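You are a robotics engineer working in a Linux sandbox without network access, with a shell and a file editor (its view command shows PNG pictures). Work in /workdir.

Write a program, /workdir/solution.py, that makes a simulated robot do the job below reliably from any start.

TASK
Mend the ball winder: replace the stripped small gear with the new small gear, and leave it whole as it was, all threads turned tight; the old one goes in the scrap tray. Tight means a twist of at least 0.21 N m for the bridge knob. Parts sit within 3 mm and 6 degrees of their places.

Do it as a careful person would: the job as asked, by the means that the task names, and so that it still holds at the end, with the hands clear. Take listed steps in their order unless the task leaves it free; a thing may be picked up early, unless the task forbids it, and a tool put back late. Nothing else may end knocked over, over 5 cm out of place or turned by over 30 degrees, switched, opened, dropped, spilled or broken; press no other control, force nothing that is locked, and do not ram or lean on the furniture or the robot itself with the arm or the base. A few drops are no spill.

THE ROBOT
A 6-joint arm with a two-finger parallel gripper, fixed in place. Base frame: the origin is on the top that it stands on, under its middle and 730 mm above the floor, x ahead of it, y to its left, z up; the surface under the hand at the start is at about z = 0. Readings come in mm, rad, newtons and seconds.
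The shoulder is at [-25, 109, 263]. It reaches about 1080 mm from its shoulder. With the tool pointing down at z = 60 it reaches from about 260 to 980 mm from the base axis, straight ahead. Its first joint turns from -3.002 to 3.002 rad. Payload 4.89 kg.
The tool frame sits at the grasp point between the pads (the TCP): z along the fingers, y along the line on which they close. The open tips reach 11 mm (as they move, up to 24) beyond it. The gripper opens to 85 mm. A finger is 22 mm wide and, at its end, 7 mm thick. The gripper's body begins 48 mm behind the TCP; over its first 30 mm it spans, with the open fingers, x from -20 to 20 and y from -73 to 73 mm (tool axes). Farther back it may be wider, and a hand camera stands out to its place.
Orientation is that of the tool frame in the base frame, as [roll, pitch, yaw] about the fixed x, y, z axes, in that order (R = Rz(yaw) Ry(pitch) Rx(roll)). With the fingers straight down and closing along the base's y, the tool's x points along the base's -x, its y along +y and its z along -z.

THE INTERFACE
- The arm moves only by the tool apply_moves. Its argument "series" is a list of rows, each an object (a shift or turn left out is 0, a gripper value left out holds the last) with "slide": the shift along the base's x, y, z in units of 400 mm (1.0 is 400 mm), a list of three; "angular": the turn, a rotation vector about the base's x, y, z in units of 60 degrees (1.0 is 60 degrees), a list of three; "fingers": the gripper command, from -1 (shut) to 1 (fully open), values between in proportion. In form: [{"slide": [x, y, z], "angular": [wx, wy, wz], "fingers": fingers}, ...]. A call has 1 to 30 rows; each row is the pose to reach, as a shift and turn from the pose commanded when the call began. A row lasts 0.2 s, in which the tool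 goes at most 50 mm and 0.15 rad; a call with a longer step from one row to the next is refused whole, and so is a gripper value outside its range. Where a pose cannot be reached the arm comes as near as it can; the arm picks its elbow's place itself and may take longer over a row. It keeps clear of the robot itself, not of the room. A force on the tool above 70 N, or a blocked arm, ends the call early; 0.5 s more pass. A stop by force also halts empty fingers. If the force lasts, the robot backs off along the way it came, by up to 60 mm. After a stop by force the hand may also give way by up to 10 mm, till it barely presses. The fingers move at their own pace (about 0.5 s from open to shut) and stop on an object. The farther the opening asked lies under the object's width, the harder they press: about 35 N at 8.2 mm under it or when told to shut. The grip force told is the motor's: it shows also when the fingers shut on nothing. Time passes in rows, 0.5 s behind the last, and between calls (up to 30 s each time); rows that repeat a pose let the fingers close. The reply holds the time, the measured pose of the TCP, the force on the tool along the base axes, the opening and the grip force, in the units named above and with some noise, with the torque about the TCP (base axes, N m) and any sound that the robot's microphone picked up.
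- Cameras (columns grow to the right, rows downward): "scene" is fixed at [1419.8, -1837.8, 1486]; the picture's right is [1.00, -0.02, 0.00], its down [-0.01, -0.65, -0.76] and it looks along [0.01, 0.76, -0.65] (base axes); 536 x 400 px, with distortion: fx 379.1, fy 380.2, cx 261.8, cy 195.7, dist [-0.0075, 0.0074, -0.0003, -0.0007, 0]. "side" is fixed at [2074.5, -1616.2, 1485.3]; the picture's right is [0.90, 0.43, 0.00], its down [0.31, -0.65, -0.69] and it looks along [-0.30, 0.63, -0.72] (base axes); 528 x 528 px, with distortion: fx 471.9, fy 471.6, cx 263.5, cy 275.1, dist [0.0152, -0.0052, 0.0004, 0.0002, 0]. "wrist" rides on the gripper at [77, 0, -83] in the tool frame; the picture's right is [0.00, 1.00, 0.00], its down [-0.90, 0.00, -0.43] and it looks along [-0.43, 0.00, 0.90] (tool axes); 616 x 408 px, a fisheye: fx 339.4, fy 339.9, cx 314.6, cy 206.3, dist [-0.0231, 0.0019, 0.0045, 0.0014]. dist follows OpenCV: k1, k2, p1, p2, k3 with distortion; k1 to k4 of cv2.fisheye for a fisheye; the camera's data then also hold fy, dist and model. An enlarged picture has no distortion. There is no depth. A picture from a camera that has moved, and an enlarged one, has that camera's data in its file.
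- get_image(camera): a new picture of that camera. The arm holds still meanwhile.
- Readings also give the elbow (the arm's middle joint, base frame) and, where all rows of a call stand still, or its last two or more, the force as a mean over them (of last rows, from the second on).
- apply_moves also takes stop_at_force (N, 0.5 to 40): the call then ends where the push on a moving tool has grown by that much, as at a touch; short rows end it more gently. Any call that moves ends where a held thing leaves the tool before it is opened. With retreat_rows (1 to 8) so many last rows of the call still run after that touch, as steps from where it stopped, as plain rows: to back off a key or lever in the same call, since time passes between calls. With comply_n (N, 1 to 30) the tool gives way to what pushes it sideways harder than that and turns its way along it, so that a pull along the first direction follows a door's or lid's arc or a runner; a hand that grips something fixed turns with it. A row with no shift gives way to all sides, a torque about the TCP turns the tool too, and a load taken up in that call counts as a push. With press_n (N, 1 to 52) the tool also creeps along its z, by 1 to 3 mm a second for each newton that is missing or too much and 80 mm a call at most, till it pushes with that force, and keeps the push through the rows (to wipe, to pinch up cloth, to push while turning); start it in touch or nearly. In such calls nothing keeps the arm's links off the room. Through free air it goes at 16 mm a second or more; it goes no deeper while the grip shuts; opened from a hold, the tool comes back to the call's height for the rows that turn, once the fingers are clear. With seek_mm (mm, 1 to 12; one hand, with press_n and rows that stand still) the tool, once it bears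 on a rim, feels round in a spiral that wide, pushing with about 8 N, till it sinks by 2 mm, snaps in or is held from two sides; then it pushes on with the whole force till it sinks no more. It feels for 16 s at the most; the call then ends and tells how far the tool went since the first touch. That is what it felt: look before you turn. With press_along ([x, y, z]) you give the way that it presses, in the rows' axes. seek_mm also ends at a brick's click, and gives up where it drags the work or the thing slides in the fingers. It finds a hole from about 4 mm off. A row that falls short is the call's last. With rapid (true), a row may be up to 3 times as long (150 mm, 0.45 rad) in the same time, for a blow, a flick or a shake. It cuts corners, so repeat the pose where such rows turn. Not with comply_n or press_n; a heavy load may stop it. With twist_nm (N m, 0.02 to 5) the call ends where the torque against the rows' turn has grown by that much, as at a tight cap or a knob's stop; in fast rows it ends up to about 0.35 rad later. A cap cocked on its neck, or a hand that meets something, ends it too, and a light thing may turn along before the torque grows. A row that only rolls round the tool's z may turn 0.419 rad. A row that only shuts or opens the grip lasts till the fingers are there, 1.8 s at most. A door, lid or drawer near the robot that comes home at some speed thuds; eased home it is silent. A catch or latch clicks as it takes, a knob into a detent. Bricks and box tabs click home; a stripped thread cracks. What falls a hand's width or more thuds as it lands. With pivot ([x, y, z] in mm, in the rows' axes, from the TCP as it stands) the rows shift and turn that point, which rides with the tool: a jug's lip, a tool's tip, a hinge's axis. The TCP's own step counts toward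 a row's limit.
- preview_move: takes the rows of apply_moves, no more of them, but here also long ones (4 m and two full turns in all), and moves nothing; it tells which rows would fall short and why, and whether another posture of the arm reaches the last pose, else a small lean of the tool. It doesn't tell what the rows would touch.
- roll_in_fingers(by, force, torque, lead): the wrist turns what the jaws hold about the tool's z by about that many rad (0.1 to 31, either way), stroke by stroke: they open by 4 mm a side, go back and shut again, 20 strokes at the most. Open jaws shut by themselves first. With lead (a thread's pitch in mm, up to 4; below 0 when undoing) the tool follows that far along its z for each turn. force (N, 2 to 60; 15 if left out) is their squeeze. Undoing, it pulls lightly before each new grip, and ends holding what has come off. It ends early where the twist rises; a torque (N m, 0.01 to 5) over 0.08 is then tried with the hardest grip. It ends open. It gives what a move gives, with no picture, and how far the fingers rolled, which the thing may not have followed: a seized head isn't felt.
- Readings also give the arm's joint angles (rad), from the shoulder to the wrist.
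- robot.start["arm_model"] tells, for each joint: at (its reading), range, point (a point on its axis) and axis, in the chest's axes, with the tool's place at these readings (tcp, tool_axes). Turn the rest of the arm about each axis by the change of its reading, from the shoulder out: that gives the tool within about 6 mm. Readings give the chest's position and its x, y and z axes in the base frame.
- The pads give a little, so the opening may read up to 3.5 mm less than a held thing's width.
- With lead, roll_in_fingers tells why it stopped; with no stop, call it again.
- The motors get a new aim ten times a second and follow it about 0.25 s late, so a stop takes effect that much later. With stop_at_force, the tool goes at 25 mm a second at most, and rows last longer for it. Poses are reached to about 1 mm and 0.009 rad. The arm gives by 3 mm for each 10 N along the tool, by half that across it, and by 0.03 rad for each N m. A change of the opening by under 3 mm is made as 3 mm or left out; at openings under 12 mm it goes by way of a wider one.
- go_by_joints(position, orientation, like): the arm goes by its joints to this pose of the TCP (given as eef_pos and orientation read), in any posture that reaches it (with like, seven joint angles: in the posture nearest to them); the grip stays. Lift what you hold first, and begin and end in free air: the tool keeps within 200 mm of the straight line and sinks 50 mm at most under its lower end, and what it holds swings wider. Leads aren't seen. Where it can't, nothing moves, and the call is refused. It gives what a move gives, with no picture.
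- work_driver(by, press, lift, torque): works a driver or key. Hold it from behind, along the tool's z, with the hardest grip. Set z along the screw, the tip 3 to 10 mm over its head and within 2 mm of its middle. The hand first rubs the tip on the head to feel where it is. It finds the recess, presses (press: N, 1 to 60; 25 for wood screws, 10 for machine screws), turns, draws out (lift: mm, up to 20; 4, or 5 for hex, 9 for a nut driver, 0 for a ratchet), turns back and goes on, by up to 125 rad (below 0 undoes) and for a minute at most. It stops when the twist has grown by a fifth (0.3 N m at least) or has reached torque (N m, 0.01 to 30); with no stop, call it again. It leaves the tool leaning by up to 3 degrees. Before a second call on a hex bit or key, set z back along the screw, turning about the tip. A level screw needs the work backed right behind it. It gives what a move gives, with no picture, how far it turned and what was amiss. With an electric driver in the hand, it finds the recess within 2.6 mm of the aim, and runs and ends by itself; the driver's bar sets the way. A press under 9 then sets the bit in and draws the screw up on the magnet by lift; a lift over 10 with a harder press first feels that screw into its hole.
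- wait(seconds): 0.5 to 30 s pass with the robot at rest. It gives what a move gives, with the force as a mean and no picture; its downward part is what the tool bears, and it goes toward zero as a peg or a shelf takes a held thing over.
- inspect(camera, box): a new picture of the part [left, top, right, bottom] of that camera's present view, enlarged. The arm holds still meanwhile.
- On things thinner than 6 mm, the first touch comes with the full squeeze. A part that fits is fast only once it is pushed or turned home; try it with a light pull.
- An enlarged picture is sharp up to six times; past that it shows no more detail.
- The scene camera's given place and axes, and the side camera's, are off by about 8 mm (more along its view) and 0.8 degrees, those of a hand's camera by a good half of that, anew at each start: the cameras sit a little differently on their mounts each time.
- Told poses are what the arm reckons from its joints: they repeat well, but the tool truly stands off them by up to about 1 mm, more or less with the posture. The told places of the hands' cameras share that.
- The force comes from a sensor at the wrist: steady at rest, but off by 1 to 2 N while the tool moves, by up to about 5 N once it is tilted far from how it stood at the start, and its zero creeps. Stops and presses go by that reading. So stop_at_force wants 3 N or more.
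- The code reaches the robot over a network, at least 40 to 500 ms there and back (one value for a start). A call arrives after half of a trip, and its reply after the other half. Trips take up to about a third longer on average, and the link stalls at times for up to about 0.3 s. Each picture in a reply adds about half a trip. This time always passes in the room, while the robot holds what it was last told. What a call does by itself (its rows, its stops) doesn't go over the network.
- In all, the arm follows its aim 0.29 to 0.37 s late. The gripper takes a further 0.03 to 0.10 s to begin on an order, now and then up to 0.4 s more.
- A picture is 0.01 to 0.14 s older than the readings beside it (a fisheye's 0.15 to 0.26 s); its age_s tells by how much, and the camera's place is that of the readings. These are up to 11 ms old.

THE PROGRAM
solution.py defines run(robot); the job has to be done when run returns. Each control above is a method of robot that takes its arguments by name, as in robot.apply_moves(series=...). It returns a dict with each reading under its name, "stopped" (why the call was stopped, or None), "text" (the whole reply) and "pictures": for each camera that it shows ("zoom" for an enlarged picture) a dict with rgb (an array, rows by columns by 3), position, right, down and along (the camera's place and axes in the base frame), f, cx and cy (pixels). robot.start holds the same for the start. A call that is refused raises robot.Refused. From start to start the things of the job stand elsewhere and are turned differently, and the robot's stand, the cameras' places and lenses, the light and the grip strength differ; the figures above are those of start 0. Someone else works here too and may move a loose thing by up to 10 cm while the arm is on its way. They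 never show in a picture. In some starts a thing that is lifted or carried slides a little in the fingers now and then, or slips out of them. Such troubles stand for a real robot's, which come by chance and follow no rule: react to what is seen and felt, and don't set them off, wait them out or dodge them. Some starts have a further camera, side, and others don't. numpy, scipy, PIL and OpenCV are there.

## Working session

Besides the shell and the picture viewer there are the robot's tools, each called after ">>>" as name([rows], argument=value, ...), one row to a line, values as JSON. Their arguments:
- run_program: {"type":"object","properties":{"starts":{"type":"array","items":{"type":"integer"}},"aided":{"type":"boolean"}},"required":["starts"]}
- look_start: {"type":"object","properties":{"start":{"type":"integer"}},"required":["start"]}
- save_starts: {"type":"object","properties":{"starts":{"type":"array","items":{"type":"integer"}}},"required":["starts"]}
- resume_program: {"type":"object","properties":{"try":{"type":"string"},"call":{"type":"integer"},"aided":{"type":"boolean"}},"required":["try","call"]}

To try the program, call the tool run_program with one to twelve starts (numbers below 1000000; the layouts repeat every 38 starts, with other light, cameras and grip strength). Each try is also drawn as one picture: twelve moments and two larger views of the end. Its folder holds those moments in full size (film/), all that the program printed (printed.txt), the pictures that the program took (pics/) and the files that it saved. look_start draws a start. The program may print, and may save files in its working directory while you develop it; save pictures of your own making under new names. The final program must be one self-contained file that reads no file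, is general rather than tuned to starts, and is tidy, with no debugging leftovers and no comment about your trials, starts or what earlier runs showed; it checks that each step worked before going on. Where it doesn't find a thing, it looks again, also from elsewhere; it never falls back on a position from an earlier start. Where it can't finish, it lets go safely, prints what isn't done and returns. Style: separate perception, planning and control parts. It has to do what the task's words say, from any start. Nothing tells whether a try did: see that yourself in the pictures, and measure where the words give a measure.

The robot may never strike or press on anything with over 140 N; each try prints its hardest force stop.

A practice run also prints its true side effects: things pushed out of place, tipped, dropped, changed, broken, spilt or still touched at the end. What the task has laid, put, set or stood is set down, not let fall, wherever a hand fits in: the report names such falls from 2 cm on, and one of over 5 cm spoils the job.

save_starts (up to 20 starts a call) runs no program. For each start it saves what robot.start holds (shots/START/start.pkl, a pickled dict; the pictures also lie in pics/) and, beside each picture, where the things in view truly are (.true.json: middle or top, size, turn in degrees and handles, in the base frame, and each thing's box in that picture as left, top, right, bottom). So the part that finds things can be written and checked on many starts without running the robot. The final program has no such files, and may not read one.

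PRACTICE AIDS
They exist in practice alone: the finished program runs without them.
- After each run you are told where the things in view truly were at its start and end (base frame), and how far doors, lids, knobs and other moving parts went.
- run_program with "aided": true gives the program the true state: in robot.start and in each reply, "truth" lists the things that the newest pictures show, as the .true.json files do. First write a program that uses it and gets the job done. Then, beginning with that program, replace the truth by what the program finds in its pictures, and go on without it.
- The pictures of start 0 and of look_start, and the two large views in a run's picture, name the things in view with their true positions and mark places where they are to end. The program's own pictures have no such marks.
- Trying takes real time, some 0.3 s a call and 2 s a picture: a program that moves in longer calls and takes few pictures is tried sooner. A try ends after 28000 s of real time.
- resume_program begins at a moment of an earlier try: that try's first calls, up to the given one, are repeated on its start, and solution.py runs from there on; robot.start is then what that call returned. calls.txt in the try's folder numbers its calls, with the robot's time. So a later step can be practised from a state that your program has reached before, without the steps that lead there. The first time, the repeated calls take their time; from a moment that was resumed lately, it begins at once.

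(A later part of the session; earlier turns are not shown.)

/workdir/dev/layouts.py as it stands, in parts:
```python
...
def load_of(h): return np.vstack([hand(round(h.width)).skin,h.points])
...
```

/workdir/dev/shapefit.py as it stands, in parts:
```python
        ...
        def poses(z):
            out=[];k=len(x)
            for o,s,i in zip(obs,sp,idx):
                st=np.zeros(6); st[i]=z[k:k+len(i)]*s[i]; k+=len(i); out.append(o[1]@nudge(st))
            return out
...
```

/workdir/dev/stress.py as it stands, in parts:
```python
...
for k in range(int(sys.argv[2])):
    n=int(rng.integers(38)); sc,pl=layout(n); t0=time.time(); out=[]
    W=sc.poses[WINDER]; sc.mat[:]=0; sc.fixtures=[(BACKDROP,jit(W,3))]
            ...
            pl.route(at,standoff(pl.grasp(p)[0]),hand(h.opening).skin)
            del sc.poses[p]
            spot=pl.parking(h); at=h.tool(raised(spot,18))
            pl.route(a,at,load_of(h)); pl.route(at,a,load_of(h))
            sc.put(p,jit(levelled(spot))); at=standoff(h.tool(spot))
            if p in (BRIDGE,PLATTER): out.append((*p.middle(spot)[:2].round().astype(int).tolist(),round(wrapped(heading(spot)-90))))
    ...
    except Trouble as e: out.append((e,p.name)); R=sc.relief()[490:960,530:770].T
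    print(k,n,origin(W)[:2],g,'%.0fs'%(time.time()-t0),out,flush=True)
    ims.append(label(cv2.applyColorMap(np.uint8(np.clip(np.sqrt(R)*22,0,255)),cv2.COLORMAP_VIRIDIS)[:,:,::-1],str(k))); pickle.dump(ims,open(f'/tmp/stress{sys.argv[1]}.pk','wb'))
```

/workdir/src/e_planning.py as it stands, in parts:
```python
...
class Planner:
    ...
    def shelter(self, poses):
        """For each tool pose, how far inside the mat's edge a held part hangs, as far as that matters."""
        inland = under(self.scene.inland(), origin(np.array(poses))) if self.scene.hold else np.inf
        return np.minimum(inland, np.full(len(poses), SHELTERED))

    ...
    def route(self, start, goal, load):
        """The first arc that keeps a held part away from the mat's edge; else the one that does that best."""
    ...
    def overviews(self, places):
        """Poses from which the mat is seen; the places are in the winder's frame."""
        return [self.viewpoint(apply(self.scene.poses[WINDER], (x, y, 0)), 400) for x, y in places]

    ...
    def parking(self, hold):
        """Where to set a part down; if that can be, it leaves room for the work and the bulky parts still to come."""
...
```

```bash
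cd /workdir && cat src/e_planning.py
```

```text
# ======================================================================================
# Planning
# ======================================================================================

STANDOFF = 60.0    # the hand comes to a grasp, and leaves it, along its fingers from this far
HEADROOM = 15.0    # kept under the hand and its load on the way
UNSEEN_TOP = 380.0   # till the winder is found, anything may stand anywhere up to this height
LINK_ROOM = np.repeat([47, 68, 68, 68, 68], 8)   # kept round the axes of the arm's links, the upper arm first
SHELTERED = 60.0   # a part that slips is safe so far inside the mat's edge
STEADY = 25.0      # let go at a smaller lean, a part settles upright
TILTS = np.arange(-50, 71)   # those of the hand that are of use


class Trouble(Exception):
    """A step did not go as planned."""


class OutOfReach(Trouble):
    """The arm does not get to a pose."""


class Obstacle(Trouble):
    """Something is where nothing was expected."""


class Kinematics:
    """The arm's joints, to tell which poses it takes up with ease."""

    WRIST = (0, 0, -242)   # where the last two axes meet, in the tool frame
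    # Angles of the first joint, and the least of the second at which the elbow clears the room and the robot's post.
    MOST_BACKWARD = ((1.3, 1.9), (-0.19, 0.0))

    def __init__(self, start):
        model, chest = start["arm_model"], np.array(start["chest position"])
        real = np.any(model["axis"], axis=1)
        self.angles, self.limits, self.axes = (np.array(model[key])[real] for key in ("at", "range", "axis"))
        self.points = np.array(model["point"])[real] + chest
        self.tool = shift(*(chest + model["tcp"]))
        self.tool[:3, :3] = np.transpose(model["tool_axes"])

    def polar(self, pose):
        """A tool pose as radius, bearing and height about the first joint, and azimuth, tilt and roll."""
        x, y = pose[:2, 3] - self.points[0, :2]
        turns = Rotation.from_matrix((pose @ DOWN)[:3, :3]).as_euler("ZYX")
        return np.r_[np.hypot(x, y), np.arctan2(y, x), pose[2, 3], turns]

    def cartesian(self, polar):
        radius, bearing, height, *turns = polar
        place = self.points[0, :2] + radius * np.array([np.cos(bearing), np.sin(bearing)])
        return shift(*place, height) @ twist(Rotation.from_euler("ZYX", turns).as_rotvec()) @ DOWN

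    def forward(self, angles):
        """For many sets of joint angles: the tool's poses, the Jacobians, and a point on each joint's axis."""
        frames, axes, points = np.tile(LEVEL, (len(angles), 1, 1)), [], []
        for axis, point, turned in zip(self.axes, self.points, (angles - self.angles).T):
            axes.append(frames[:, :3, :3] @ axis)
            points.append(apply(frames, point))
            frames = frames @ shift(*point) @ nudge(np.outer(turned, [0, 0, 0, *axis])) @ shift(*-point)
        tools = frames @ self.tool
        columns = [np.c_[np.cross(axis, origin(tools) - point), 300 * axis] for axis, point in zip(axes, points)]
        return tools, np.stack(columns, axis=2), points

    def solve(self, poses, bend):
        """For each pose: whether it is within easy reach, the elbow bent by so much; and points along the links."""
        change = np.array([self.polar(pose) for pose in poses]) - self.polar(self.tool)
        angles, poses = np.tile(self.angles, (len(poses), 1)), np.array(poses)
        angles[:, 0] += change[:, 1]
        angles[:, 5] += change[:, 1] - change[:, 3]
        for _ in range(12):
            tools, jacobians, joints = self.forward(angles)
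            turns = Rotation.from_matrix(poses[:, :3, :3] @ tools[:, :3, :3].transpose(0, 2, 1)).as_rotvec()
            errors = np.c_[origin(poses) - origin(tools), 300 * turns]
            steps = (np.linalg.pinv(jacobians) @ errors[..., None])[..., 0]
            angles += steps / np.maximum(np.abs(steps).max(axis=1, keepdims=True) / 0.4, 1)
        inside = ((angles > self.limits[:, 0] + 0.05) & (angles < self.limits[:, 1] - 0.05)).all(axis=1)
        inside &= angles[:, 1] > np.interp(angles[:, 0], *self.MOST_BACKWARD)
        supple = (angles[:, 2] > bend) & (np.sin(angles[:, 4]) > 0.25)
        hinge = unit(jacobians[:, 3:, 1])
        outer_elbow = joints[2] + hinge * ((joints[1] - joints[2]) * hinge).sum(axis=1, keepdims=True)
        nodes = [(joints[1] + outer_elbow) / 2, outer_elbow, *joints[2:5], apply(poses, self.WRIST)]
        links = np.concatenate([np.linspace(*link, 8, axis=1) for link in zip(nodes, nodes[1:])], axis=1)
        return (np.abs(errors).max(axis=1) < 1) & inside & supple, links


def intrusion(relief, pose, points):
    """How deep some points reach into a relief; below 0 if they stay clear."""
    placed = apply(pose, points)
    return (under(relief, placed) - placed[:, 2]).max()


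def taut(heights):
    """The lowest line without dips that stays above the heights."""
    stations = np.arange(len(heights))
    corners = np.vstack([np.c_[stations, heights], [(0, -1), (stations[-1], -1)]])
    top = sorted(index for index in ConvexHull(corners).vertices if index < len(heights))
    return np.interp(stations, top, heights[top])


def standoff(tool):
    return tool @ shift(z=-STANDOFF)


def carried(tool, change):
    """A tool pose that goes along with a thing's small move, but turns only about the vertical."""
    slide, rotvec = between(tool, change @ tool)
    return moved(tool, slide, rotvec * UP)


def strain(tilts):
    """By how many degrees the hand tilts more than is comfortable."""
    return np.maximum(np.maximum(tilts - 56, -30 - tilts), 0)


TILTED = np.array([facing(0, tilt) for tilt in TILTS])


class Hold:
    """How a part sits between the pads: its pose in the tool frame, and its width there."""

    def __init__(self, part, pose, width, play=14):
        off = wrapped(heading(inverse(pose), "y") - heading(part.grasp, "y"))
        self.pose = pose @ turn("z", part.period * round(off / part.period) if part.period else off)
        self.part, self.width, self.opening = part, width, round(width + play)

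    @classmethod
    def usual(cls, part):
        return cls(part, inverse(part.grasp), part.width)

    def tool(self, place):
        """The tool's pose when the part is at a place."""
        return place @ inverse(self.pose)

    @property
    def points(self):
        return apply(self.pose, self.part.shape.skin)

    @property
    def is_usual(self):
        """Whether the part can be put on its post as it is held."""
        mm, degrees = (2.5, 4) if self.part.joint == "screws" else (6, 7)
        slide, rotvec = between(self.part.grasp, self.tool(LEVEL))
        return np.linalg.norm(slide) < mm and (np.degrees(np.abs(rotvec)) < (degrees, degrees, 12)).all()

    @property
    def has_room(self):
        """Whether the open hand gets round the part without touching it."""
        return all(piece.depth(self.points + gap * UP).max() < -1
                   for piece in hand(self.opening).pieces for gap in (0, 15, 30))

    @cached_property
    def rest(self):
        """The part's pose when set down at the origin, upright if it can be and else lying; and a cost for that."""
        poses = TILTED @ self.pose
        foot = apply(poses, self.part.shape.hull)[..., 2].min(axis=1)
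        fingers = apply(TILTED, hand(round(self.width)).hull)[..., 2].min(axis=1)
        upright = lean(poses) < STEADY
        costs = np.hypot(lean(poses) - self.part.lying * ~upright, strain(TILTS)) + 90 * ~upright + 0.02 * np.abs(TILTS)
        best = (costs + 1000 * (fingers < foot - 3)).argmin()
        x, y, _ = self.part.middle(poses[best])
        return shift(-x, -y, -min(foot[best], fingers[best])) @ poses[best], costs[best]

    def rest_at(self, azimuth):
        """The same pose, turned to have its x axis in that direction."""
        return turn("z", azimuth - heading(self.rest[0])) @ self.rest[0]


class Planner:
    YAWS = (0, -15, 15, -40, 40, -65, 65, -90, 90, -135, 135, 180)   # at which a part may be set down
    OVERVIEWS = (((-170, -45), (250, -45)), ((-330, -45), (45, -140), (400, -45)), ((-120, 90), (200, 90)))

    def __init__(self, start, scene):
        self.scene = scene
        self.arm = Kinematics(start)
        self.lens = inverse(tool_pose(start)) @ camera_pose(start["pictures"]["wrist"])
        self.tried_spots, self.failed_grasps = [], []   # for the part at hand; others are chosen next

    @property
    def along(self):
        """The direction of the winder's x; till that is found, one that has the hand face ahead."""
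        return heading(self.scene.poses[WINDER]) if WINDER in self.scene.poses else -FRONT

    def reaches(self, poses, passing=False):
        """For each pose, whether the arm takes it up with ease and has room there; less will do in passing."""
        easy, links = self.arm.solve(poses, bend=0.1 if passing else 0.4)
        return easy & (self.scene.room(links) > LINK_ROOM + (0 if passing else 8)).all(axis=1)

    def can_work(self, tool, opening, relief):
        """Whether the open hand has room at a pose, and the arm reaches it and the space over it."""
        return (max(intrusion(relief, pose, hand(opening).skin) for pose in (tool, standoff(tool))) < 1
                and self.reaches([tool, standoff(tool), raised(standoff(tool), 60)]).all())

    def clutter(self):
        """The height up to which something may stand anywhere, since loose things can be moved unseen."""
        tops = [apply(self.scene.poses[thing], thing.shape.hull)[:, 2].max() for thing in self.scene.loose()]
        return min(max(tops, default=0), MAT_TOP + CONE.shape.hull[:, 2].max()) if self.scene.poses else UNSEEN_TOP

    def shelter(self, poses):
        """For each tool pose, how far inside the mat's edge a held part hangs, as far as that matters."""
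        inland = under(self.scene.inland(), origin(np.array(poses))) if self.scene.hold else np.inf
        return np.minimum(inland, np.full(len(poses), SHELTERED))

    def arcs(self, start, goal, load):
        """Arcs from above the start to above the goal, on which the load's points stay clear; the lowest first.

        At the outset the elbow may be close to the robot's post. The arcs then begin a little farther on,
        so that the arm draws away from the post as it rises.
        """
        count = int(max(distance(start, goal) / 8, angle(start, goal) / 2)) + 2
        relief = np.maximum(self.scene.relief(HEADROOM), self.clutter())
        arch = np.sin(np.linspace(0, np.pi, count))
        for rise, bulge in product((0, 70, 140), (0, 60, 120, -60)):
            polars = np.linspace(self.arm.polar(start), self.arm.polar(goal), count)
            polars[:, 0] += bulge * arch
            poses = [self.arm.cartesian(polar) for polar in polars]
            lifts = np.array([max(intrusion(relief, pose, load) + HEADROOM, 0) for pose in poses])
            path = [raised(pose, lift) for pose, lift in zip(poses, taut(lifts) + rise * np.sqrt(np.abs(arch)))]
            easy = self.reaches(path, passing=True)
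            if easy[easy.argmax():].all():
                yield path if self.scene.poses else path[min(easy.argmax(), 6):]

    def route(self, start, goal, load):
        """The first arc that keeps a held part away from the mat's edge; else the one that does that best."""
        rated = []
        for path in self.arcs(start, goal, load):
            shelter = self.shelter(path)
            if shelter.min() > shelter[[0, -1]].min() - 10:
                return path
            rated.append((shelter.min(), path))
        if not rated:
            raise OutOfReach("the arm finds no way there")
        return max(rated, key=lambda entry: entry[0] // 10)[1]

    # ---- Where to look from ----

    def viewpoint(self, target, span, azimuths=(0, -40, 40), tilts=(25, 10, 45)):
        """A tool pose from which a point shows above the fingers; None if none is within reach and safe."""
        seen_at = apply(self.lens @ turn("x", 12), (0, 0, span))
        poses = [shift(*target) @ facing(self.along + FRONT + azimuth, tilt) @ shift(*-seen_at)
                 for azimuth in azimuths for tilt in tilts]
        merits = np.where(self.reaches(poses), self.shelter(poses), -np.inf)
        return poses[merits.argmax()] if merits.max() > -15 else None

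    def lookouts(self):
        """Poses from which to search for the winder."""
        return [self.viewpoint(apply(turn("z", bearing), (560, 0, 0)), 510) for bearing in (65, 55, 45, 20, -5)]

    def overviews(self, places):
        """Poses from which the mat is seen; the places are in the winder's frame."""
        return [self.viewpoint(apply(self.scene.poses[WINDER], (x, y, 0)), 400) for x, y in places]

    def sides(self, target, span):
        """Poses from which a point is seen from several sides."""
        return [self.viewpoint(target, span, *turns) for turns in (
            ((70, 50, 30), (0, 15, 30)), ((-70, -50, -30), (0, 15, 30)), ((0,), (0, 10, 25)), ((0, 25, -25), (55, 45)))]

    # ---- How to take a part ----

    def usual_grasps(self, part, pose):
        """The usual grasp of an upright part, at each of the turns that leave it as it is; the handiest first."""
        base = shift(*origin(pose)) @ turn("z", heading(pose) if part.period else self.along)
        turned = [base @ turn("z", spin) for spin in np.arange(0, 359, part.period or 15)]
        turned.sort(key=lambda each: abs(wrapped(heading(each) - self.along)))
        return [(each @ part.grasp, Hold.usual(part)) for each in turned if lean(pose) < UPRIGHT]

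    def pinches(self, part, pose, cramped=False):
        """The ways to take a part by its handles, first those from which it is best set upright.

        In a cramped place the hand opens less, and may take the part askew or off its middle just to get it out.
        """
        rated, asides, bites = ([], (0, -6, 6, -11, 11), (5, -1, -7)) if cramped else ([], (0,), (9, 5))
        for azimuth in heading(pose, "y" if part.period == 360 else "z") + np.arange(0, 360, 15):
            pads = np.abs(facing(azimuth)[:3, 1] @ pose[:3, :3])
            askew = max(pads[2], pads[:2].min() * (part.period == 360))
            if askew > 0.1 and not cramped:
                continue
            for handle, tilt, aside, bite in product(part.handles, TILTS[::10], asides, bites):
                tips = shift(*apply(pose, handle)) @ facing(azimuth, tilt) @ shift(aside, 0, bite)
                points = apply(inverse(tips) @ pose, part.shape.patches[0])
                points = points[(np.abs(points - (0, 0, -18)) < (11, np.inf, 18)).all(axis=1)]
                low, high = points.min(axis=0, initial=np.inf), points.max(axis=0, initial=-np.inf)
                breadth, width, depth = high - low
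                if min(breadth, width, depth) > 7 and width < 70:
                    tool = tips @ shift(0, low[1] + width / 2, -fingertip(width))
                    hold = Hold(part, inverse(tool) @ pose, width, 8 if cramped else 14)
                    awkward = strain(tilt) + 0.15 * abs(tilt) + 0.05 * abs(wrapped(azimuth - self.along - FRONT))
                    loose = 400 * askew + abs(aside) - bite + 0.1 * hold.width
                    rated.append((hold.rest[1] + awkward + loose, tool, hold))
        return ((tool, hold) for _, tool, hold in sorted(rated, key=lambda entry: entry[0]) if hold.has_room)

    def grasp(self, part):
        """The tool's pose at which to take a part, and the hold that it gives."""
        pose = self.scene.poses[part]
        if self.scene.height_on_post(part) is not None:
            return self.usual_grasps(part, pose)[0]
        for grasps, margin in ((self.usual_grasps, 8), (self.usual_grasps, 2), (self.pinches, 3),
                               (partial(self.pinches, cramped=True), 0)):
            relief = self.scene.relief(margin, without=[part])
            for tool, hold in grasps(part, pose):
                if self.can_work(tool, hold.opening, relief) and not any(
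                        alike(tool, failed, 8, 20) for failed in self.failed_grasps):
                    return tool, hold
        raise Trouble("the hand has no room to take it")

    def regrasps(self, hold):
        """The grasps that lead on once a part is set down: tool poses in its frame, each with the hand's opening."""
        part, rest = hold.part, hold.rest[0]
        if lean(rest) < STEADY:
            grasps = self.usual_grasps(part, levelled(rest))
        else:
            grasps = ((tool, each) for tool, each in self.pinches(part, rest) if lean(each.rest[0]) < STEADY)
        return [(inverse(rest) @ tool, each.opening) for tool, each in islice(grasps, 30)]

    # ---- Where to set it down ----

    def place_in_tray(self, hold):
        floor = shift(*origin(self.scene.poses[TRAY]) + TRAY_FLOOR * UP)
        relief = np.maximum(self.scene.relief(8, without=[TRAY]), self.scene.relief())
        for yaw in self.YAWS:
            place = floor @ hold.rest_at(self.along + yaw)
            if self.can_work(hold.tool(place), hold.opening, relief):
                return place
        raise Trouble("the hand cannot get to the scrap tray")

    def lanes(self):
        """The poses at which the hand is still to work beside the winder."""
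        lanes, scrap = [self.scene.home(NEW_GEAR) @ NEW_GEAR.grasp], Hold.usual(OLD_GEAR)
        with suppress(Trouble):
            if self.scene.is_home(OLD_GEAR) and not self.scene.missed:
                lanes.append(scrap.tool(self.place_in_tray(scrap)))
                lanes.append(self.grasp(NEW_GEAR)[0])
        return lanes

    def parking(self, hold):
        """Where to set a part down; if that can be, it leaves room for the work and the bulky parts still to come."""
        lanes, booked = self.lanes(), []
        for later in (BRIDGE, PLATTER):
            with suppress(Trouble):
                if self.scene.is_home(OLD_GEAR) and self.scene.is_home(later):
                    booked.append((later.shape, self.free_spot(Hold.usual(later), booked, lanes)))
                    lanes.append(booked[-1][1] @ later.grasp)
        with suppress(Trouble):
            return self.free_spot(hold, booked, lanes, self.tried_spots)
        return self.free_spot(hold)

    def free_spot(self, hold, booked=(), lanes=(), avoided=()):
        """The free place on the mat nearest to a part's home; things there must stay under the lanes."""
        part, home = hold.part, hold.part.middle(self.scene.home(hold.part))
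        ceiling = np.full(GRID.shape[:2], np.inf, np.float32)
        pieces = [apply(tool, piece.points) for tool in lanes for piece in hand(50).pieces]
        for points in sorted(pieces, key=lambda points: -points[:, 2].min()):
            paint(ceiling, cells(points), points[:, 2].min(), 20)
        inland = self.scene.inland()
        places = GRID[::6, ::6][self.scene.mat[::6, ::6] > 0]
        for point in avoided:
            places = places[np.linalg.norm(places - point[:2], axis=1) > 50]
        places, regrasps = np.c_[places, np.full(len(places), MAT_TOP)], self.regrasps(hold)
        skin = part.shape.skin[::3]
        may_overhang = np.linalg.norm(skin - part.shape.middle, axis=1) > 105
        for spacing in (40, 28, 18, 10):
            relief, rated = self.scene.relief(spacing, extra=booked), []
            for yaw in self.YAWS:
                rest = hold.rest_at(self.along + yaw)
                points = places[:, None] + apply(rest, skin)
                free = ((under(relief, points) <= MAT_TOP) & ((under(inland, points) > 0.8 * spacing) | may_overhang)
                        & (under(ceiling, points) > points[..., 2] + 10)).all(axis=1)
                rated += [(np.linalg.norm(place - home) + 3 * abs(yaw), place, rest) for place in places[free]]
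            rated.sort(key=lambda entry: entry[0])
            relief = self.scene.relief(spacing / 2, extra=booked)
            for first in range(0, len(rated), 200):
                spots = np.array([shift(*place) @ rest for _, place, rest in rated[first:first + 200]])
                tools = hold.tool(spots)
                for spot in spots[self.reaches(tools) & self.reaches(raised(tools, 140))]:
                    if self.can_work(hold.tool(spot), hold.opening, relief) and any(
                            self.can_work(spot @ tool, opening, relief) for tool, opening in regrasps):
                        return spot
        raise Trouble(f"there is no free place for the {part.name}")
```

```bash
cd /workdir && cat src/g_job.py
```

```text
class Mender:
    """The job, step by step. A step that fails raises Trouble."""

    ATTEMPTS = 10
    TIGHT = 0.38   # N m

    def __init__(self, robot):
        self.arm = Arm(robot)
        self.eyes = Eyes(self.arm)
        self.scene = Scene()
        self.planner = Planner(robot.start, self.scene)

    @property
    def hold(self):
        return self.scene.hold

    # ---- Getting about ----

    def lift(self):
        """Raise the held part clear of all that is under it; tells whether it came."""
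        start = self.arm.pose
        for _ in range(3):
            rise = intrusion(self.scene.relief(4), self.arm.pose, self.hold.points) + HEADROOM
            if rise < 4:
                return True
            if self.arm.creep(raised(self.arm.pose, rise), 12):
                self.arm.creep(start)
                return False
            self.look()
        return False

    def fly(self, goal, opening=None):
        """Go to a pose, or to as near over it as the way is free."""
        load = hand(round(max(self.arm.opening, opening or 0))).skin
        if self.hold:
            if not self.lift():
                raise Trouble("it does not come off")
            load = np.vstack([load, self.hold.points])
        self.arm.follow(self.planner.route(self.arm.pose, goal, load), CAREFUL if self.hold else BRISK, opening)

    def travel(self, goal, opening=None):
        self.fly(goal, opening)
        if distance(self.arm.pose, goal) > 3 and self.arm.creep(goal):
            raise Obstacle("the hand met something on its way")

    # ---- Looking ----

    def look(self):
        """A picture. It brings the held part's pose up to date, and notes which loose things have left their places."""
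        view = self.eyes.look()
        if self.hold:
            part, held = self.hold.part, self.hold.pose
            if not self.arm.holds:
                raise Trouble("it is no longer between the fingers")
            fit = sight_in_hand([self.eyes.zoom(view, part.shape, view.tool @ held), view], self.scene, part, held)
            if fit.support > POSSIBLE:
                self.scene.hold = Hold(part, fit.pose, self.hold.width)
            view.load = [(part.shape, view.tool @ self.hold.pose)]
        self.scene.missed.update(thing for thing in self.scene.loose() if is_gone(view, self.scene, thing))
        return view

    def tour(self, poses):
        """Pictures from those of the poses that there are, and that the arm gets to."""
        for pose in (pose for pose in poses if pose is not None):
            with suppress(OutOfReach):
                self.fly(pose, None if self.hold else FULL_OPENING)
                yield self.look()

    def examine(self, thing, guess):
        """Near pictures, from several sides, of the place where a thing is guessed to be."""
        views = []
        for view in self.tour(self.planner.sides(thing.middle(guess), 170 + 1.5 * thing.shape.size)):
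            views += [view, self.eyes.zoom(view, thing.shape, guess, 0.8)]
            views[-1].load = view.load
        return views

    def sightings(self, thing, rounds):
        """Fits from near by of whatever may be a thing in some rounds of pictures."""
        ruled_out = []
        for views in rounds:
            for _ in range(3):
                hint = search(views, self.scene, thing, ruled_out)
                if hint.support > POSSIBLE:
                    near = self.examine(thing, hint.pose)
                    yield search(near, self.scene, thing, hunches=[hint.pose])
                    views = views + near[::2]
                ruled_out.append(thing.middle(hint.pose))

    def find(self, thing, views=()):
        """Look for a thing in the pictures given, over the place where it was, and then all over the mat."""
        self.scene.missed.add(thing)
        tours = [self.planner.overviews(places) for places in self.planner.OVERVIEWS]
        if thing in self.scene.poses:
            tours.insert(0, [self.planner.viewpoint(thing.middle(self.scene.poses[thing]) * [1, 1, 0], 320)])
            if thing is not WINDER:
                del self.scene.poses[thing]
        best = NO_FIT
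        for fit in self.sightings(thing, chain([views], (list(self.tour(poses)) for poses in tours))):
            best = best_of([best, fit])
            if best.support > LIKELY:
                break
        if best.support < SURE:
            raise Trouble(f"the {thing.name} was not found")
        self.scene.put(thing, best.pose)

    def take_stock(self, look_round=False):
        """Find the things that have been missed."""
        views = list(self.tour(self.planner.overviews(self.planner.OVERVIEWS[0]))) if look_round else ()
        for thing in (WINDER, TRAY, OLD_GEAR, NEW_GEAR, *COVERING):
            if thing in self.scene.missed:
                self.find(thing, views)

    def locate(self, thing):
        """Bring a thing's pose up to date from where the hand is; tells whether it is still where it was."""
        before, view = self.scene.poses[thing], self.look()
        height = self.scene.height_on_post(thing)
        for each in (thing,) if height is None else (WINDER, thing):
            if height is None or each is WINDER:
                fit = sight([view], self.scene, each, self.scene.poses[each])
            else:
                fit = sight_on_post([view], self.scene, each, height)
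            if stands(fit, [view], self.scene, each):
                self.scene.put(each, fit.pose)
            elif not is_hidden(view, self.scene, each):
                self.find(each)
                return False
        return alike(before, self.scene.poses[thing], 5, 15)

    def survey(self):
        """Find the winder, calibrate the camera on it, and find the mat, the new gear and the tray."""
        fits = map(search_winder, self.tour(self.planner.lookouts()))
        fit = next((fit for fit in fits if fit.support > LIKELY), None)
        if fit is None:
            raise Trouble("the winder was not found")
        self.scene.put(WINDER, fit.pose)
        self.scene.fixtures = [(BACKDROP, fit.pose)]
        for part in (*COVERING, OLD_GEAR):
            self.scene.put(part, self.scene.home(part))
        overviews = list(self.tour(self.planner.overviews(self.planner.OVERVIEWS[0])))
        sides = list(self.tour(self.planner.sides(apply(fit.pose, (45, 0, 30)), 330)))
        fit = calibrate(overviews + sides, fit.pose) if overviews else NO_FIT
        if fit.support < SURE:
            raise Trouble("the pictures of the winder do not agree")
        self.eyes.mount = fit.mount
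        self.scene.put(WINDER, fit.pose)
        self.scene.map_mat(overviews)
        self.find(TRAY, overviews)
        self.find(NEW_GEAR, overviews)

    # ---- Taking and letting go ----

    def centre_on(self, part):
        """With the open fingers about a part's place, tell whether it is still there, and centre them on it."""
        tool, pose, view = self.arm.aim, self.scene.poses[part], self.look()
        if is_hidden(view, self.scene, part):
            return True
        views = [self.eyes.zoom(view, part.shape, pose), view]
        fit = sight(views, self.scene, part, pose)
        goal = carried(tool, fit.pose @ inverse(pose))
        if distance(goal, tool) > 3 or not stands(fit, views, self.scene, part):
            return False
        self.scene.put(part, fit.pose)
        self.arm.creep(goal, step=FEELING)
        return True

    def reach_for(self, part):
        """Bring the open fingers round a part, following it if it is moved meanwhile. Gives the hold to come."""
        for _ in range(self.ATTEMPTS):
            (tool, hold), pose = self.planner.grasp(part), self.scene.poses[part]
            self.travel(standoff(tool), hold.opening)
            if not self.locate(part):
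                continue
            tool = carried(tool, self.scene.poses[part] @ inverse(pose))
            self.arm.follow([standoff(tool)], CAREFUL)
            self.arm.creep(tool)
            if distance(self.arm.pose, tool) < 2.5 and self.centre_on(part):
                held = inverse(self.arm.pose) @ self.scene.poses[part]
                return Hold(part, held, hold.width, hold.opening - hold.width)
            self.planner.failed_grasps.append(tool)
            self.arm.follow([standoff(tool)], CAREFUL)
        raise Trouble("the hand does not get round it")

    def pop_off(self):
        """Pull the gripped part out of its snap fit. If it stays behind, let go, so that it can be gripped anew."""
        self.arm.sounds = ""
        self.arm.push(14 * UP, stop_at_force=24)
        if "pop" not in self.arm.sounds:
            self.look()
            if self.above_home() < 7:
                self.release()
                raise Trouble("it does not pop off")

    def take(self, part):
        """Grip a part and lift it clear of its post or of the ground."""
        self.scene.hold = self.reach_for(part)
        on_post = self.scene.height_on_post(part) is not None
        self.scene.missed.discard(part)
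        del self.scene.poses[part]
        if part.joint == "screws" and on_post:
            self.unscrew()
        elif not self.arm.shut_on(self.hold.width):
            self.release()
            raise Trouble("the fingers missed it")
        if part.joint == "snaps" and on_post:
            self.pop_off()
        if not self.lift():
            raise Trouble("it does not come off")

    def release(self):
        """Open the fingers and draw them back."""
        hold, self.scene.hold = self.hold, None
        self.scene.put(hold.part, self.arm.pose @ hold.pose)
        self.arm.grip(hold.opening)
        self.arm.follow([standoff(self.arm.pose)], CAREFUL / 2)

    def set_down(self, place):
        """Lower the held part, which hangs over the place, until it is borne; let go, and see how it lies."""
        part, tool = self.hold.part, self.hold.tool(place)
        ground = under(self.scene.relief(), part.middle(place))
        if self.arm.creep(raised(tool, 5)) or not self.arm.creep(raised(tool, -14), 4, FEELING):
            raise Obstacle("it did not come to stand where expected")
        self.release()
        self.scene.put(part, raised(levelled(place), ground - place[2, 3]) if lean(place) < STEADY else place)
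        self.locate(part)

    def park(self):
        """Stand the held part on a free place of the mat."""
        part = self.hold.part
        for _ in range(self.ATTEMPTS):
            planned, place = self.hold, self.planner.parking(self.hold)
            self.planner.tried_spots.append(part.middle(place))
            self.travel(planned.tool(raised(place, HEADROOM + 3)))
            self.look()
            if alike(planned.pose, self.hold.pose, 4, 5):
                break
        self.set_down(place)
        if lean(self.scene.poses[part]) > UPRIGHT:
            raise Trouble("it does not stand upright yet")

    def scrap(self):
        part = self.hold.part
        for _ in range(self.ATTEMPTS):
            self.travel(standoff(self.hold.tool(raised(self.planner.place_in_tray(self.hold), 40))))
            if self.locate(TRAY):
                break
        place = self.planner.place_in_tray(self.hold)
        self.travel(self.hold.tool(raised(place, 40)))
        self.set_down(place)
        self.locate(TRAY)
        if not self.scene.is_in_tray(part):
            raise Trouble("it is not in the scrap tray")

    # ---- Putting parts on ----

    def above_home(self):
        return origin(inverse(self.scene.home(self.hold.part)) @ self.arm.pose @ self.hold.pose)[2]

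    def line_up(self, tip):
        """Hold the part right over a post, a little above its tip."""
        part = self.hold.part
        spin = turn("z", np.ptp(SWEEP) * (part.joint == "screws"))

        def aim():
            if not self.hold.is_usual:
                raise Trouble("it has to be set down and taken anew")
            return self.hold.tool(raised(self.scene.home(part), tip + HEADROOM - part.home[2, 3]) @ spin)

        if tip == part.tips[0]:
            self.travel(aim())
        for _ in range(self.ATTEMPTS):
            if distance(self.arm.pose, aim()) > 3 and self.arm.creep(aim()):
                raise Trouble("it met something over its post")
            if not self.locate(WINDER):
                raise Trouble("the winder has been moved")
            close = alike(self.arm.pose, aim(), 2, 1.5)
            self.arm.creep(aim(), step=FEELING)
            if close:
                return
        raise Trouble("it does not line up with its post")

    def slide_on(self, rest):
        """Lower the held part on its post, giving way to the side, till it bears at most `rest` above its home."""
        part, unloaded, sought = self.hold.part, self.arm.force, 0
        for _ in range(25):
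            height = self.above_home()
            at_tip = min(abs(height + part.home[2, 3] - tip) for tip in part.tips) < HEADROOM + 2
            slow = at_tip or height < rest + 14
            depth = 18 if slow else min(height - rest - 10, 45)
            aside = (self.arm.force - unloaded) * [1, 1, 0]
            if np.linalg.norm(aside) > 2:
                self.arm.push(0.12 * aside)
            if not self.arm.push(-depth * UP, FEELING if slow else GUARDED, stop_at_force=7):
                continue
            stuck = height - self.above_home() < 1.5
            if stuck:
                self.look()
            if self.above_home() < rest:
                return
            if stuck:
                sought += 1
                if sought > 2:
                    break
                self.arm.seek()
        raise Trouble("it does not go down on its post")

    def snap_on(self):
        for depth in (7, 2, 2):
            self.arm.push(-depth * UP, 1.0)
            if "snap" in self.arm.sounds:
                break
        self.arm.push(origin(self.arm.pose) - origin(self.arm.aim))
        if "snap" not in self.arm.sounds:
            raise Trouble("it does not snap home")

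    def put_on(self):
        part = self.hold.part
        for tip in part.tips:
            self.line_up(tip)
        self.arm.sounds = ""
        self.slide_on({"slides": 2.0, "snaps": 3.5, "screws": 10.0}[part.joint])
        if part.joint == "snaps":
            self.snap_on()
        if part.joint == "screws":
            self.screw_on()
        self.release()
        self.scene.put(part, self.scene.home(part))
        self.locate(part)
        if not self.scene.is_home(part):
            raise Trouble("it does not sit in its place")

    # ---- The knobs ----

    def knob_hand(self, centre, azimuth):
        return shift(*centre) @ facing(self.planner.along + FRONT + azimuth)

    def regrip(self, centre, azimuth):
        """Open the fingers, swing them round the knob to an azimuth, and shut them."""
        here, there = moved(self.arm.aim, centre - origin(self.arm.aim)), self.knob_hand(centre, azimuth)
        self.arm.run(self.arm.aim, [here] * 2 + spaced([here, there], BRISK, 0.4) + [there], self.hold.opening - 2)
        if not self.arm.shut_on(self.hold.width):
            raise Trouble("the fingers missed it")

    def stroke(self, centre, azimuth, load=0.0, **limits):
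        """Turn the gripped knob to an azimuth, then pull it by `load` mm of the arm's give."""
        goal = self.knob_hand(centre, azimuth)
        rows = spaced([self.arm.aim, goal], BRISK, 0.4) + [raised(goal, load)] * 3
        return self.arm.run(self.arm.aim, rows, **limits)

    def unscrew(self):
        """Turn the knob that the fingers are round off its stud."""
        self.arm.aim = self.arm.pose
        centre, unloaded = origin(self.arm.pose), self.arm.force
        for _ in range(30):
            self.regrip(centre, SWEEP[0])
            centre = centre + LEAD * UP
            self.stroke(centre + 0.5 * UP, SWEEP[1], load=3.0)
            if self.arm.pose[2, 3] > centre[2] + 2.2 and self.arm.force[2] > unloaded[2] - 2.5:
                return
        raise Trouble("it does not come off its stud")

    def screw_on(self):
        """Turn the held knob, which rests on its stud, down to the bridge and tight."""
        centre, unloaded = origin(self.arm.pose), self.arm.force
        self.arm.push(-UP)
        self.stroke(centre - (LEAD + 1) * UP, SWEEP[0], load=4.0)
        if self.arm.force[2] > unloaded[2] - 3:
            raise Trouble("its thread does not take")
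        centre = centre - LEAD * UP
        for _ in range(25):
            self.regrip(centre, SWEEP[1])
            centre = centre - LEAD * UP
            if self.stroke(centre - 0.5 * UP, SWEEP[0], twist_nm=0.15):
                break
        if abs(self.above_home()) > 2.5:
            raise Trouble("it did not come down to the bridge")
        there, tight = self.knob_hand(origin(self.arm.pose), 125), 0
        for _ in range(5):
            self.arm.grip(self.hold.opening - 2)
            self.arm.run(self.arm.pose, spaced([self.arm.pose, there], BRISK, 0.4) + [there])
            stopped = self.arm.call("roll_in_fingers", by=1.2, force=60, torque=self.TIGHT, lead=THREAD_PITCH)
            tight = tight + 1 if "torque asked" in stopped else 0
            if tight == 2:
                return
        raise Trouble("it does not get tight")

    # ---- The whole job ----

    def recover(self, part, trouble):
        """After a trouble, free the hand and see where things are. Tells whether the part has been parked for that."""
        if self.hold and not (self.arm.holds and self.lift()):
            self.release()
        held = self.hold is not None
        if held and isinstance(trouble, Obstacle):
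            self.take_stock(look_round=True)
        if held:
            self.park()
        else:
            self.find(part)
        self.take_stock(look_round=True)
        return held

    def move(self, part, deliver):
        """Take a part and deliver it, trying anew after each trouble."""
        self.planner.tried_spots, self.planner.failed_grasps, last_trouble = [], [], None
        for _ in range(self.ATTEMPTS):
            try:
                if not (last_trouble and self.recover(part, last_trouble) and deliver == self.park):
                    self.take_stock()
                    self.take(part)
                    self.take_stock()
                    deliver()
                return
            except Trouble as trouble:
                print(f"{part.name}: {trouble}")
                last_trouble = trouble
        raise Trouble(f"the {part.name} could not be moved")

    def check_scrap(self):
        self.take_stock(look_round=True)
        if not self.scene.is_in_tray(OLD_GEAR):
            self.move(OLD_GEAR, self.scrap)

    def steps(self):
        """The job's steps in their order: what each is called, and what does it."""
        moves = [("take off the", part, self.park) for part in COVERING] + [("scrap the", OLD_GEAR, self.scrap)]
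        moves += [("put on the", part, self.put_on) for part in (NEW_GEAR, *reversed(COVERING))]
        moves = [(f"{words} {part.name}", partial(self.move, part, deliver)) for words, part, deliver in moves]
        return [("survey the bench", self.survey), *moves, ("check the scrap tray", self.check_scrap)]

    def withdraw(self):
        """Set down whatever is still held, and take the hand away."""
        with suppress(Trouble):
            if self.hold and self.arm.holds:
                self.park()
        with suppress(Trouble):
            if self.hold:
                if self.arm.holds:
                    self.arm.creep(raised(self.arm.pose, -self.arm.pose[2, 3]), 4)
                self.release()
            if WINDER in self.scene.poses:
                next(self.tour(self.planner.overviews([(45, 0)])), None)


def run(robot):
    mender = Mender(robot)
    steps = mender.steps()
    try:
        while steps:
            steps[0][1]()
            del steps[0]
        print("The winder is mended.")
    except Trouble as trouble:
        print(f"Stopped, because {trouble}. Not done: {', '.join(words for words, _ in steps)}.")
    finally:
        mender.withdraw()
```

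```bash
cd /workdir && cat src/f_control.py src/d_scene.py && cat dev/sum.sh dev/lg.sh dev/layouts.py
```

```text
# ======================================================================================
# Control
# ======================================================================================

FULL_OPENING = 85.0
MOST_ROWS = 30
BRISK, CAREFUL, GUARDED, FEELING = 45.0, 30.0, 5.0, 1.5   # mm a row


def spaced(path, step, swing=0.14):
    """Poses along a path, after its first, that lie at most `step` mm and `swing` rad apart."""
    legs = [max(distance(*leg) / step, np.radians(angle(*leg)) / swing) + 1e-9 for leg in zip(path, path[1:])]
    ends = np.r_[0, np.cumsum(legs)]
    stations = np.interp(np.linspace(0, ends[-1], int(np.ceil(ends[-1])) + 1)[1:], ends, np.arange(len(path)))
    indices = np.minimum(stations.astype(int), len(legs) - 1)
    return [blend(path[index], path[index + 1], station - index) for index, station in zip(indices, stations)]


class Arm:
    """The robot's controls in terms of poses. `aim` is the pose last commanded."""

    def __init__(self, robot):
        self.robot = robot
        self.reading = robot.start
        self.aim = self.pose
        self.sounds = ""

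    @property
    def pose(self):
        return tool_pose(self.reading)

    @property
    def force(self):
        return np.array(self.reading.get("mean force") or self.reading["ft_force"])

    @property
    def opening(self):
        return self.reading["width"]

    @property
    def holds(self):
        return self.reading["gripper_force"] > 10 and self.opening > 4

    def ask(self, control, **arguments):
        try:
            return getattr(self.robot, control)(**arguments)
        except self.robot.Refused as refusal:
            raise Trouble(f"the robot refused: {refusal}") from refusal

    def call(self, control, **arguments):
        """Work a control that moves; gives the reason why it stopped early, if it did."""
        self.reading = self.ask(control, **arguments)
        self.aim = self.pose
        self.sounds += str(self.reading.get("heard") or "")
        stopped = self.reading["stopped"] or ""
        if "left the tool" in stopped:
            raise Trouble("it slipped from the fingers")
        return stopped

    def run(self, start, poses, opening=None, **limits):
        """Run from `start` through the poses, a row each. Tells whether one of the limits stopped the arm."""
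        for first in range(0, len(poses), MOST_ROWS):
            batch = poses[first:first + MOST_ROWS]
            rows = [{"slide": (slide / 400).tolist(), "angular": (rotvec / np.radians(60)).tolist()}
                    for slide, rotvec in (between(start, pose) for pose in batch)]
            if opening is not None:
                rows[0]["fingers"] = 2 * opening / FULL_OPENING - 1
            stopped = self.call("apply_moves", series=rows, **limits)
            if stopped and not (limits and "asked" in stopped):
                raise Trouble(stopped)
            if stopped:
                return True
            if "out of reach" in self.reading["text"]:
                raise OutOfReach("the arm fell short")
            start = self.aim = batch[-1]
        return False

    def follow(self, path, step, opening=None):
        """Go through free air: straight to the path's beginning, and on along it."""
        lead = spaced([self.pose, path[0]], step)
        rest = spaced(path, step) if len(path) > 1 else []
        self.run(self.pose, lead + lead[-1:] * (len(lead) > 1) + rest + path[-1:] * 2, opening)

    def creep(self, goal, force=6.0, step=GUARDED):
        """Go straight to a pose until something is touched; tells whether something was."""
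        return self.run(self.pose, spaced([self.pose, goal], step, 0.05) + [goal] * 2, stop_at_force=force)

    def push(self, slide, step=FEELING, **limits):
        """Shift the aim, so that the arm's give loads whatever the tool is in touch with."""
        goal = moved(self.aim, slide)
        return self.run(self.aim, spaced([self.aim, goal], step) + [goal] * 2, **limits)

    def grip(self, opening):
        self.run(self.aim, [self.aim] * 3, opening)

    def shut_on(self, width):
        """Shut the fingers; tells whether they met something of that width."""
        self.grip(0)
        return self.holds and abs(self.opening - width) < 4.5

    def seek(self):
        self.call("apply_moves", series=[{}] * 3, press_n=8, press_along=[0, 0, -1], seek_mm=5)


class Eyes:
    """The wrist camera."""

    def __init__(self, arm):
        self.arm = arm
        self.mount = LEVEL

    def look(self):
        picture = self.arm.ask("get_image", camera="wrist")["pictures"]["wrist"]
        return View(picture, self.arm.pose, self.arm.opening, self.mount)

    def zoom(self, view, shape, pose, margin=0.6):
        """An enlarged picture of a shape, from where the view was taken."""
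        size = np.array(view.rgb.shape[1::-1])
        pixels = np.clip(view.project(apply(pose, shape.skin)), 0, size)
        half = np.clip(margin * np.ptp(pixels, axis=0).max(), 55, 150)
        middle = np.clip((pixels.min(axis=0) + pixels.max(axis=0)) / 2, half, size - half)
        box = np.r_[middle - half, middle + half].astype(int).tolist()
        picture = self.arm.ask("inspect", camera="wrist", box=box)["pictures"]["zoom"]
        return View(picture, self.arm.pose, self.arm.opening, self.mount)


class Scene:
    """What is known of the bench: where the things and the mat are, and what the hand holds."""

    def __init__(self):
        self.poses = {}
        self.missed = set()   # the things that are not where they were seen last
        self.hold = None      # of the part that is between the fingers
        self.fixtures = []
        self.mat = np.zeros(GRID.shape[:2], np.uint8)

    def home(self, part):
        return self.poses[WINDER] @ part.home

    def height_on_post(self, part):
        """How far above its home a part is on its post; None if it is elsewhere."""
        if not isinstance(part, Part) or part not in self.poses:
            return None
        *aside, height = origin(inverse(self.home(part)) @ self.poses[part])
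        threaded = np.hypot(*aside) < 4 and lean(self.poses[part]) < UPRIGHT
        return height if threaded and -4 < height < part.tips[0] - part.home[2, 3] + 2 else None

    def is_home(self, part):
        height = self.height_on_post(part)
        return height is not None and abs(height) < 2.0

    def put(self, thing, pose):
        """Note a thing's pose. The winder takes along what is on its posts."""
        if thing is WINDER and WINDER in self.poses:
            for part in [part for part in self.poses if self.height_on_post(part) is not None]:
                self.poses[part] = pose @ inverse(self.poses[WINDER]) @ self.poses[part]
        self.poses[thing] = pose
        self.missed.discard(thing)

    def loose(self):
        return [thing for thing in self.poses if thing is not WINDER and self.height_on_post(thing) is None]

    def is_in_tray(self, part):
        *aside, height = part.middle(inverse(self.poses[TRAY]) @ self.poses[part])
        return np.abs(aside).max() < 30 and height < 35

    def members(self, thing):
        """The things that are seen as one with a thing, each with its pose in that thing's frame."""
        return {thing: LEVEL} | {part: part.home for part in self.poses if thing is WINDER and self.is_home(part)}

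    def solids(self, without=()):
        return [(thing.shape, pose) for thing, pose in self.poses.items() if thing not in without] + self.fixtures

    def room(self, points):
        """How far, at least, some points are from the mat and from all things."""
        gaps = [-piece.depth(apply(inverse(pose), points)) for shape, pose in self.solids() for piece in shape.pieces]
        return np.min([points[..., 2] - MAT_TOP, *gaps], axis=0)

    def relief(self, margin=0.0, without=(), extra=()):
        """A map of the heights of the bench and all on it, each thing widened by the margin."""
        chart = np.float32(self.mat * MAT_TOP if self.mat.any() else self.mat + MAT_TOP)
        pieces = [apply(pose, piece.points) for shape, pose in [*self.solids(without), *extra]
                  for piece in shape.pieces if shape not in without]
        for points in sorted(pieces, key=lambda points: points[:, 2].max()):
            paint(chart, cells(points), points[:, 2].max(), margin)
        return chart

    def inland(self):
        """A map of how far each place lies inside the mat's edge; below 0 outside."""
        inside, outside = (cv2.distanceTransform(chart, cv2.DIST_L2, 5) for chart in (self.mat, 1 - self.mat))
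        return CELL * (inside - outside)

    def map_mat(self, views):
        points = np.c_[GRID[2::4, 2::4].reshape(-1, 2), np.full(self.mat.size // 16, MAT_TOP)]
        green = np.zeros(len(points), bool)
        for view in views:
            eye = origin(view.camera)
            seen = np.linalg.norm(points - eye, axis=1) < 2 * eye[2]
            seen[seen] = view.visible(points[seen])
            green |= seen & pick(view.shows(GREEN), view.project(points))
        green = cv2.morphologyEx(np.uint8(green).reshape(len(GRID) // 4, -1), cv2.MORPH_OPEN, np.ones((3, 3)))
        _, labels, stats, _ = cv2.connectedComponentsWithStats(green)
        paint(self.mat, cells(points[labels.ravel() == 1 + stats[1:, cv2.CC_STAT_AREA].argmax()]), 1, 2)


#!/bin/bash
# sum.sh RUNPREFIX : troubles of each start
cd /workdir; rm -rf runs/$1*/pics
for r in runs/$1*; do echo "== $r $(tail -1 $r/log.txt)"; grep -E 'TROUBLE|INJECTED|PINCH' $r/log.txt | sed 's/  */ /g; s/; the commanded.*<-/ <-/' | cut -c1-${2:-150} | head -${3:-30}; done
#!/bin/bash
# lg.sh run from to : compact log
awk -v a=$2 -v b=$3 '{n=substr($1,2)+0} n>=a && n<=b' /workdir/runs/$1/log.txt | sed -e 's/; the commanded pos.*//; s/; the comm.*//; s/the force on the tool changed by as much as was asked/GUARD/; s/stop_at_force/sf/; s/  */ /g; s/ \. apply//' | cut -c1-${4:-175}
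import json
def layout(n):
    T={}
    for f in glob.glob(f'/workdir/shots/{n}/pics/*.true.json'):
        d=json.load(open(f))
        for t in (d if isinstance(d,list) else d.get('things',d)): T.setdefault(t['name'],t)
    st=pickle.load(open(f'/workdir/shots/{n}/start.pkl','rb')); sc=Scene(); pl=Planner(st,sc)
    pl.lo=[p is not None for p in pl.lookouts()]; pl.first=pl.route(tool_pose(st),next(p for p in pl.lookouts() if p is not None),hand(85).skin)
    c=T['winding cone']['centre']; W=shift(c[0],c[1],9)@turn('z',90); sc.put(WINDER,W); sc.fixtures=[(BACKDROP,W)]
    for p in (*COVERING,OLD_GEAR): sc.put(p,sc.home(p))
    paint(sc.mat,cells(apply(W,[(x,y,0) for x in (-388,488) for y in (-208,118)])),1)
    g=T['new small gear']['centre']; sc.put(NEW_GEAR,shift(g[0],g[1],9)@turn('z',90))
    t=T.get('scrap tray') or T.get('winder scrap') or dict(top=[c[0]+105,c[1]+340],yaw=90); q=t.get('centre') or t['top']; sc.put(TRAY,shift(q[0],q[1],9)@turn('z',t['yaw']))
    return sc,pl
def load_of(h): return np.vstack([hand(round(h.width)).skin,h.points])
def az(pl,tool): return np.degrees(pl.arm.polar(tool)[3:5]).round().astype(int).tolist()
```

```bash
cd /workdir && python3 - <<'P'
s=open('dev/stress.py').read()
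s=s.replace("            del sc.poses[p]\n            spot=pl.parking(h)","            del sc.poses[p]; sc.hold=h\n            spot=pl.parking(h)")
s=s.replace("pl.route(a,at,load_of(h)); pl.route(at,a,load_of(h))\n","sh.append(min(pl.shelter(pl.route(a,at,load_of(h))).min(), pl.shelter(pl.route(at,a,load_of(h))).min()))\n            ov.append(sum(v is not None for v in pl.overviews(pl.OVERVIEWS[0]))); sc.hold=None\n")
s=s.replace("t0=time.time(); out=[]","t0=time.time(); out=[]; sh=[]; ov=[]")
s=s.replace("out,flush=True","out,'shelter',np.round(sh).astype(int).tolist(),'ov',ov,flush=True")
open('dev/stress.py','w').write(s)
P
(OMP_NUM_THREADS=1 python3 dev/stress.py 51 14 > /tmp/s51.txt 2>&1 &  OMP_NUM_THREADS=1 python3 dev/stress.py 52 14 > /tmp/s52.txt 2>&1; wait); cat /tmp/s51.txt /tmp/s52.txt
```

```text
0 14 [215. 480.] [321. 190.] 11s [(260, 296, 0), (356, 500, 0)] shelter [60, 60, 60, 60, 60, 60, 60] ov [2, 2, 2, 2, 2, 2, 2]
1 35 [265. 430.] [371. 294.] 17s [(260, 236, 1), (404, 512, 0)] shelter [60, 60, 60, 60, 46, 60, 60] ov [2, 2, 2, 2, 2, 2, 2]
2 19 [265. 430.] [264. 251.] 16s [(368, 248, 0), (404, 476, 0)] shelter [60, 60, 60, 60, 58, 44, 60] ov [2, 2, 2, 2, 2, 2, 2]
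3 12 [265. 430.] [440. 161.] 10s [(320, 248, -1), (404, 464, 0)] shelter [60, 60, 60, 60, 56, 60, 60] ov [2, 2, 2, 2, 2, 2, 2]
4 20 [265. 430.] [300. 234.] 15s [(404, 236, 0), (404, 452, 0)] shelter [60, 60, 60, 60, 44, 60, 60] ov [2, 2, 2, 2, 2, 2, 2]
5 31 [265. 430.] [411. 559.] 14s [(260, 236, 0), (416, 344, 0)] shelter [60, 60, 60, 60, 60, 60, 56] ov [2, 2, 2, 2, 2, 2, 2]
6 29 [265. 430.] [319. 270.] 13s [(224, 212, 0), (404, 476, 0)] shelter [60, 60, 60, 60, 58, 60, 60] ov [2, 2, 2, 2, 2, 2, 2]
7 15 [265. 430.] [417. 172.] 18s [(320, 248, 0), (416, 464, 1)] shelter [60, 60, 60, 60, 58, 60, 56] ov [2, 2, 2, 2, 2, 2, 2]
8 30 [215. 480.] [392. 287.] 10s [(212, 284, 0), (356, 500, 0)] shelter [60, 60, 60, 60, 60, 60, 60] ov [2, 2, 2, 2, 2, 2, 2]
9 34 [264. 430.] [261. 275.] 14s [(356, 248, 0), (416, 464, 1)] shelter [60, 60, 60, 60, 44, 58, 56] ov [2, 2, 2, 2, 2, 2, 2]
10 4 [265. 430.] [316. 166.] 10s [(224, 236, 0), (404, 488, 1)] shelter [60, 60, 60, 60, 58, 58, 60] ov [2, 2, 2, 2, 2, 2, 2]
11 7 [265. 380.] [295. 101.] 13s [(332, 200, 0), (404, 404, 0)] shelter [60, 60, 60, 60, 60, 46, 60] ov [2, 2, 2, 2, 2, 2, 2]
12 9 [265. 430.] [460. 262.] 13s [(260, 236, 0), (404, 488, 0)] shelter [60, 60, 60, 60, 60, 44, 60] ov [2, 2, 2, 2, 2, 2, 2]
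13 37 [265. 430.] [242. 171.] 12s [(320, 248, 0), (404, 464, -1)] shelter [60, 60, 60, 60, 60, 60, 60] ov [2, 2, 2, 2, 2, 2, 2]
0 36 [265. 430.] [402. 194.] 12s [(260, 236, 0), (404, 476, 0)] shelter [60, 60, 60, 58, 60, 60, 60] ov [2, 2, 2, 2, 2, 2, 2]
1 23 [265. 430.] [374. 382.] 11s [(260, 236, 0), (356, 200, -39)] shelter [60, 60, 60, 60, 60, 56, 60] ov [2, 2, 2, 2, 2, 2, 2]
2 19 [265. 430.] [264. 251.] 16s [(368, 248, 0), (404, 476, 0)] shelter [60, 60, 60, 60, 58, 44, 60] ov [2, 2, 2, 2, 2, 2, 2]
3 19 [265. 430.] [341. 277.] 12s [(248, 224, 0), (404, 488, 0)] shelter [44, 60, 60, 60, 58, 56, 60] ov [2, 2, 2, 2, 2, 2, 2]
4 17 [265. 480.] [434. 471.] 10s [(260, 284, 0), (404, 260, 0)] shelter [60, 56, 60, 60, 60, 60, 60] ov [2, 2, 2, 2, 2, 2, 2]
5 25 [265. 380.] [375. 370.] 12s [(320, 200, 0), (416, 164, 0)] shelter [60, 60, 60, 48, 56, 60, 56] ov [2, 2, 2, 2, 2, 2, 2]
6 19 [265. 430.] [264. 251.] 15s [(368, 236, 0), (416, 464, 0)] shelter [60, 60, 60, 60, 44, 44, 56] ov [2, 2, 2, 2, 2, 2, 2]
7 35 [265. 430.] [373. 143.] 19s [(320, 248, 0), (416, 464, 0)] shelter [60, 60, 60, 60, 46, 32, 56] ov [2, 2, 2, 2, 2, 2, 2]
8 17 [265. 480.] [434. 471.] 10s [(260, 284, 0), (404, 260, 0)] shelter [60, 60, 60, 60, 56, 60, 60] ov [2, 2, 2, 2, 2, 2, 2]
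9 23 [265. 430.] [387. 372.] 10s [(260, 236, 0), (332, 176, -40)] shelter [60, 60, 60, 60, 60, 56, 60] ov [2, 2, 2, 2, 2, 2, 2]
10 29 [265. 430.] [319. 270.] 12s [(224, 212, 0), (404, 476, 0)] shelter [60, 60, 60, 60, 58, 60, 60] ov [2, 2, 2, 2, 2, 2, 2]
11 1 [265. 430.] [435. 223.] 10s [(260, 236, 0), (404, 452, 0)] shelter [60, 56, 60, 60, 60, 60, 60] ov [2, 2, 2, 2, 2, 2, 2]
12 19 [265. 430.] [264. 251.] 16s [(368, 248, -1), (404, 476, 0)] shelter [60, 60, 60, 60, 58, 44, 60] ov [2, 2, 2, 2, 2, 2, 2]
13 16 [265. 430.] [302. 146.] 14s [(320, 248, 0), (404, 476, 0)] shelter [60, 60, 60, 60, 60, 60, 60] ov [2, 2, 2, 2, 2, 2, 2]
```

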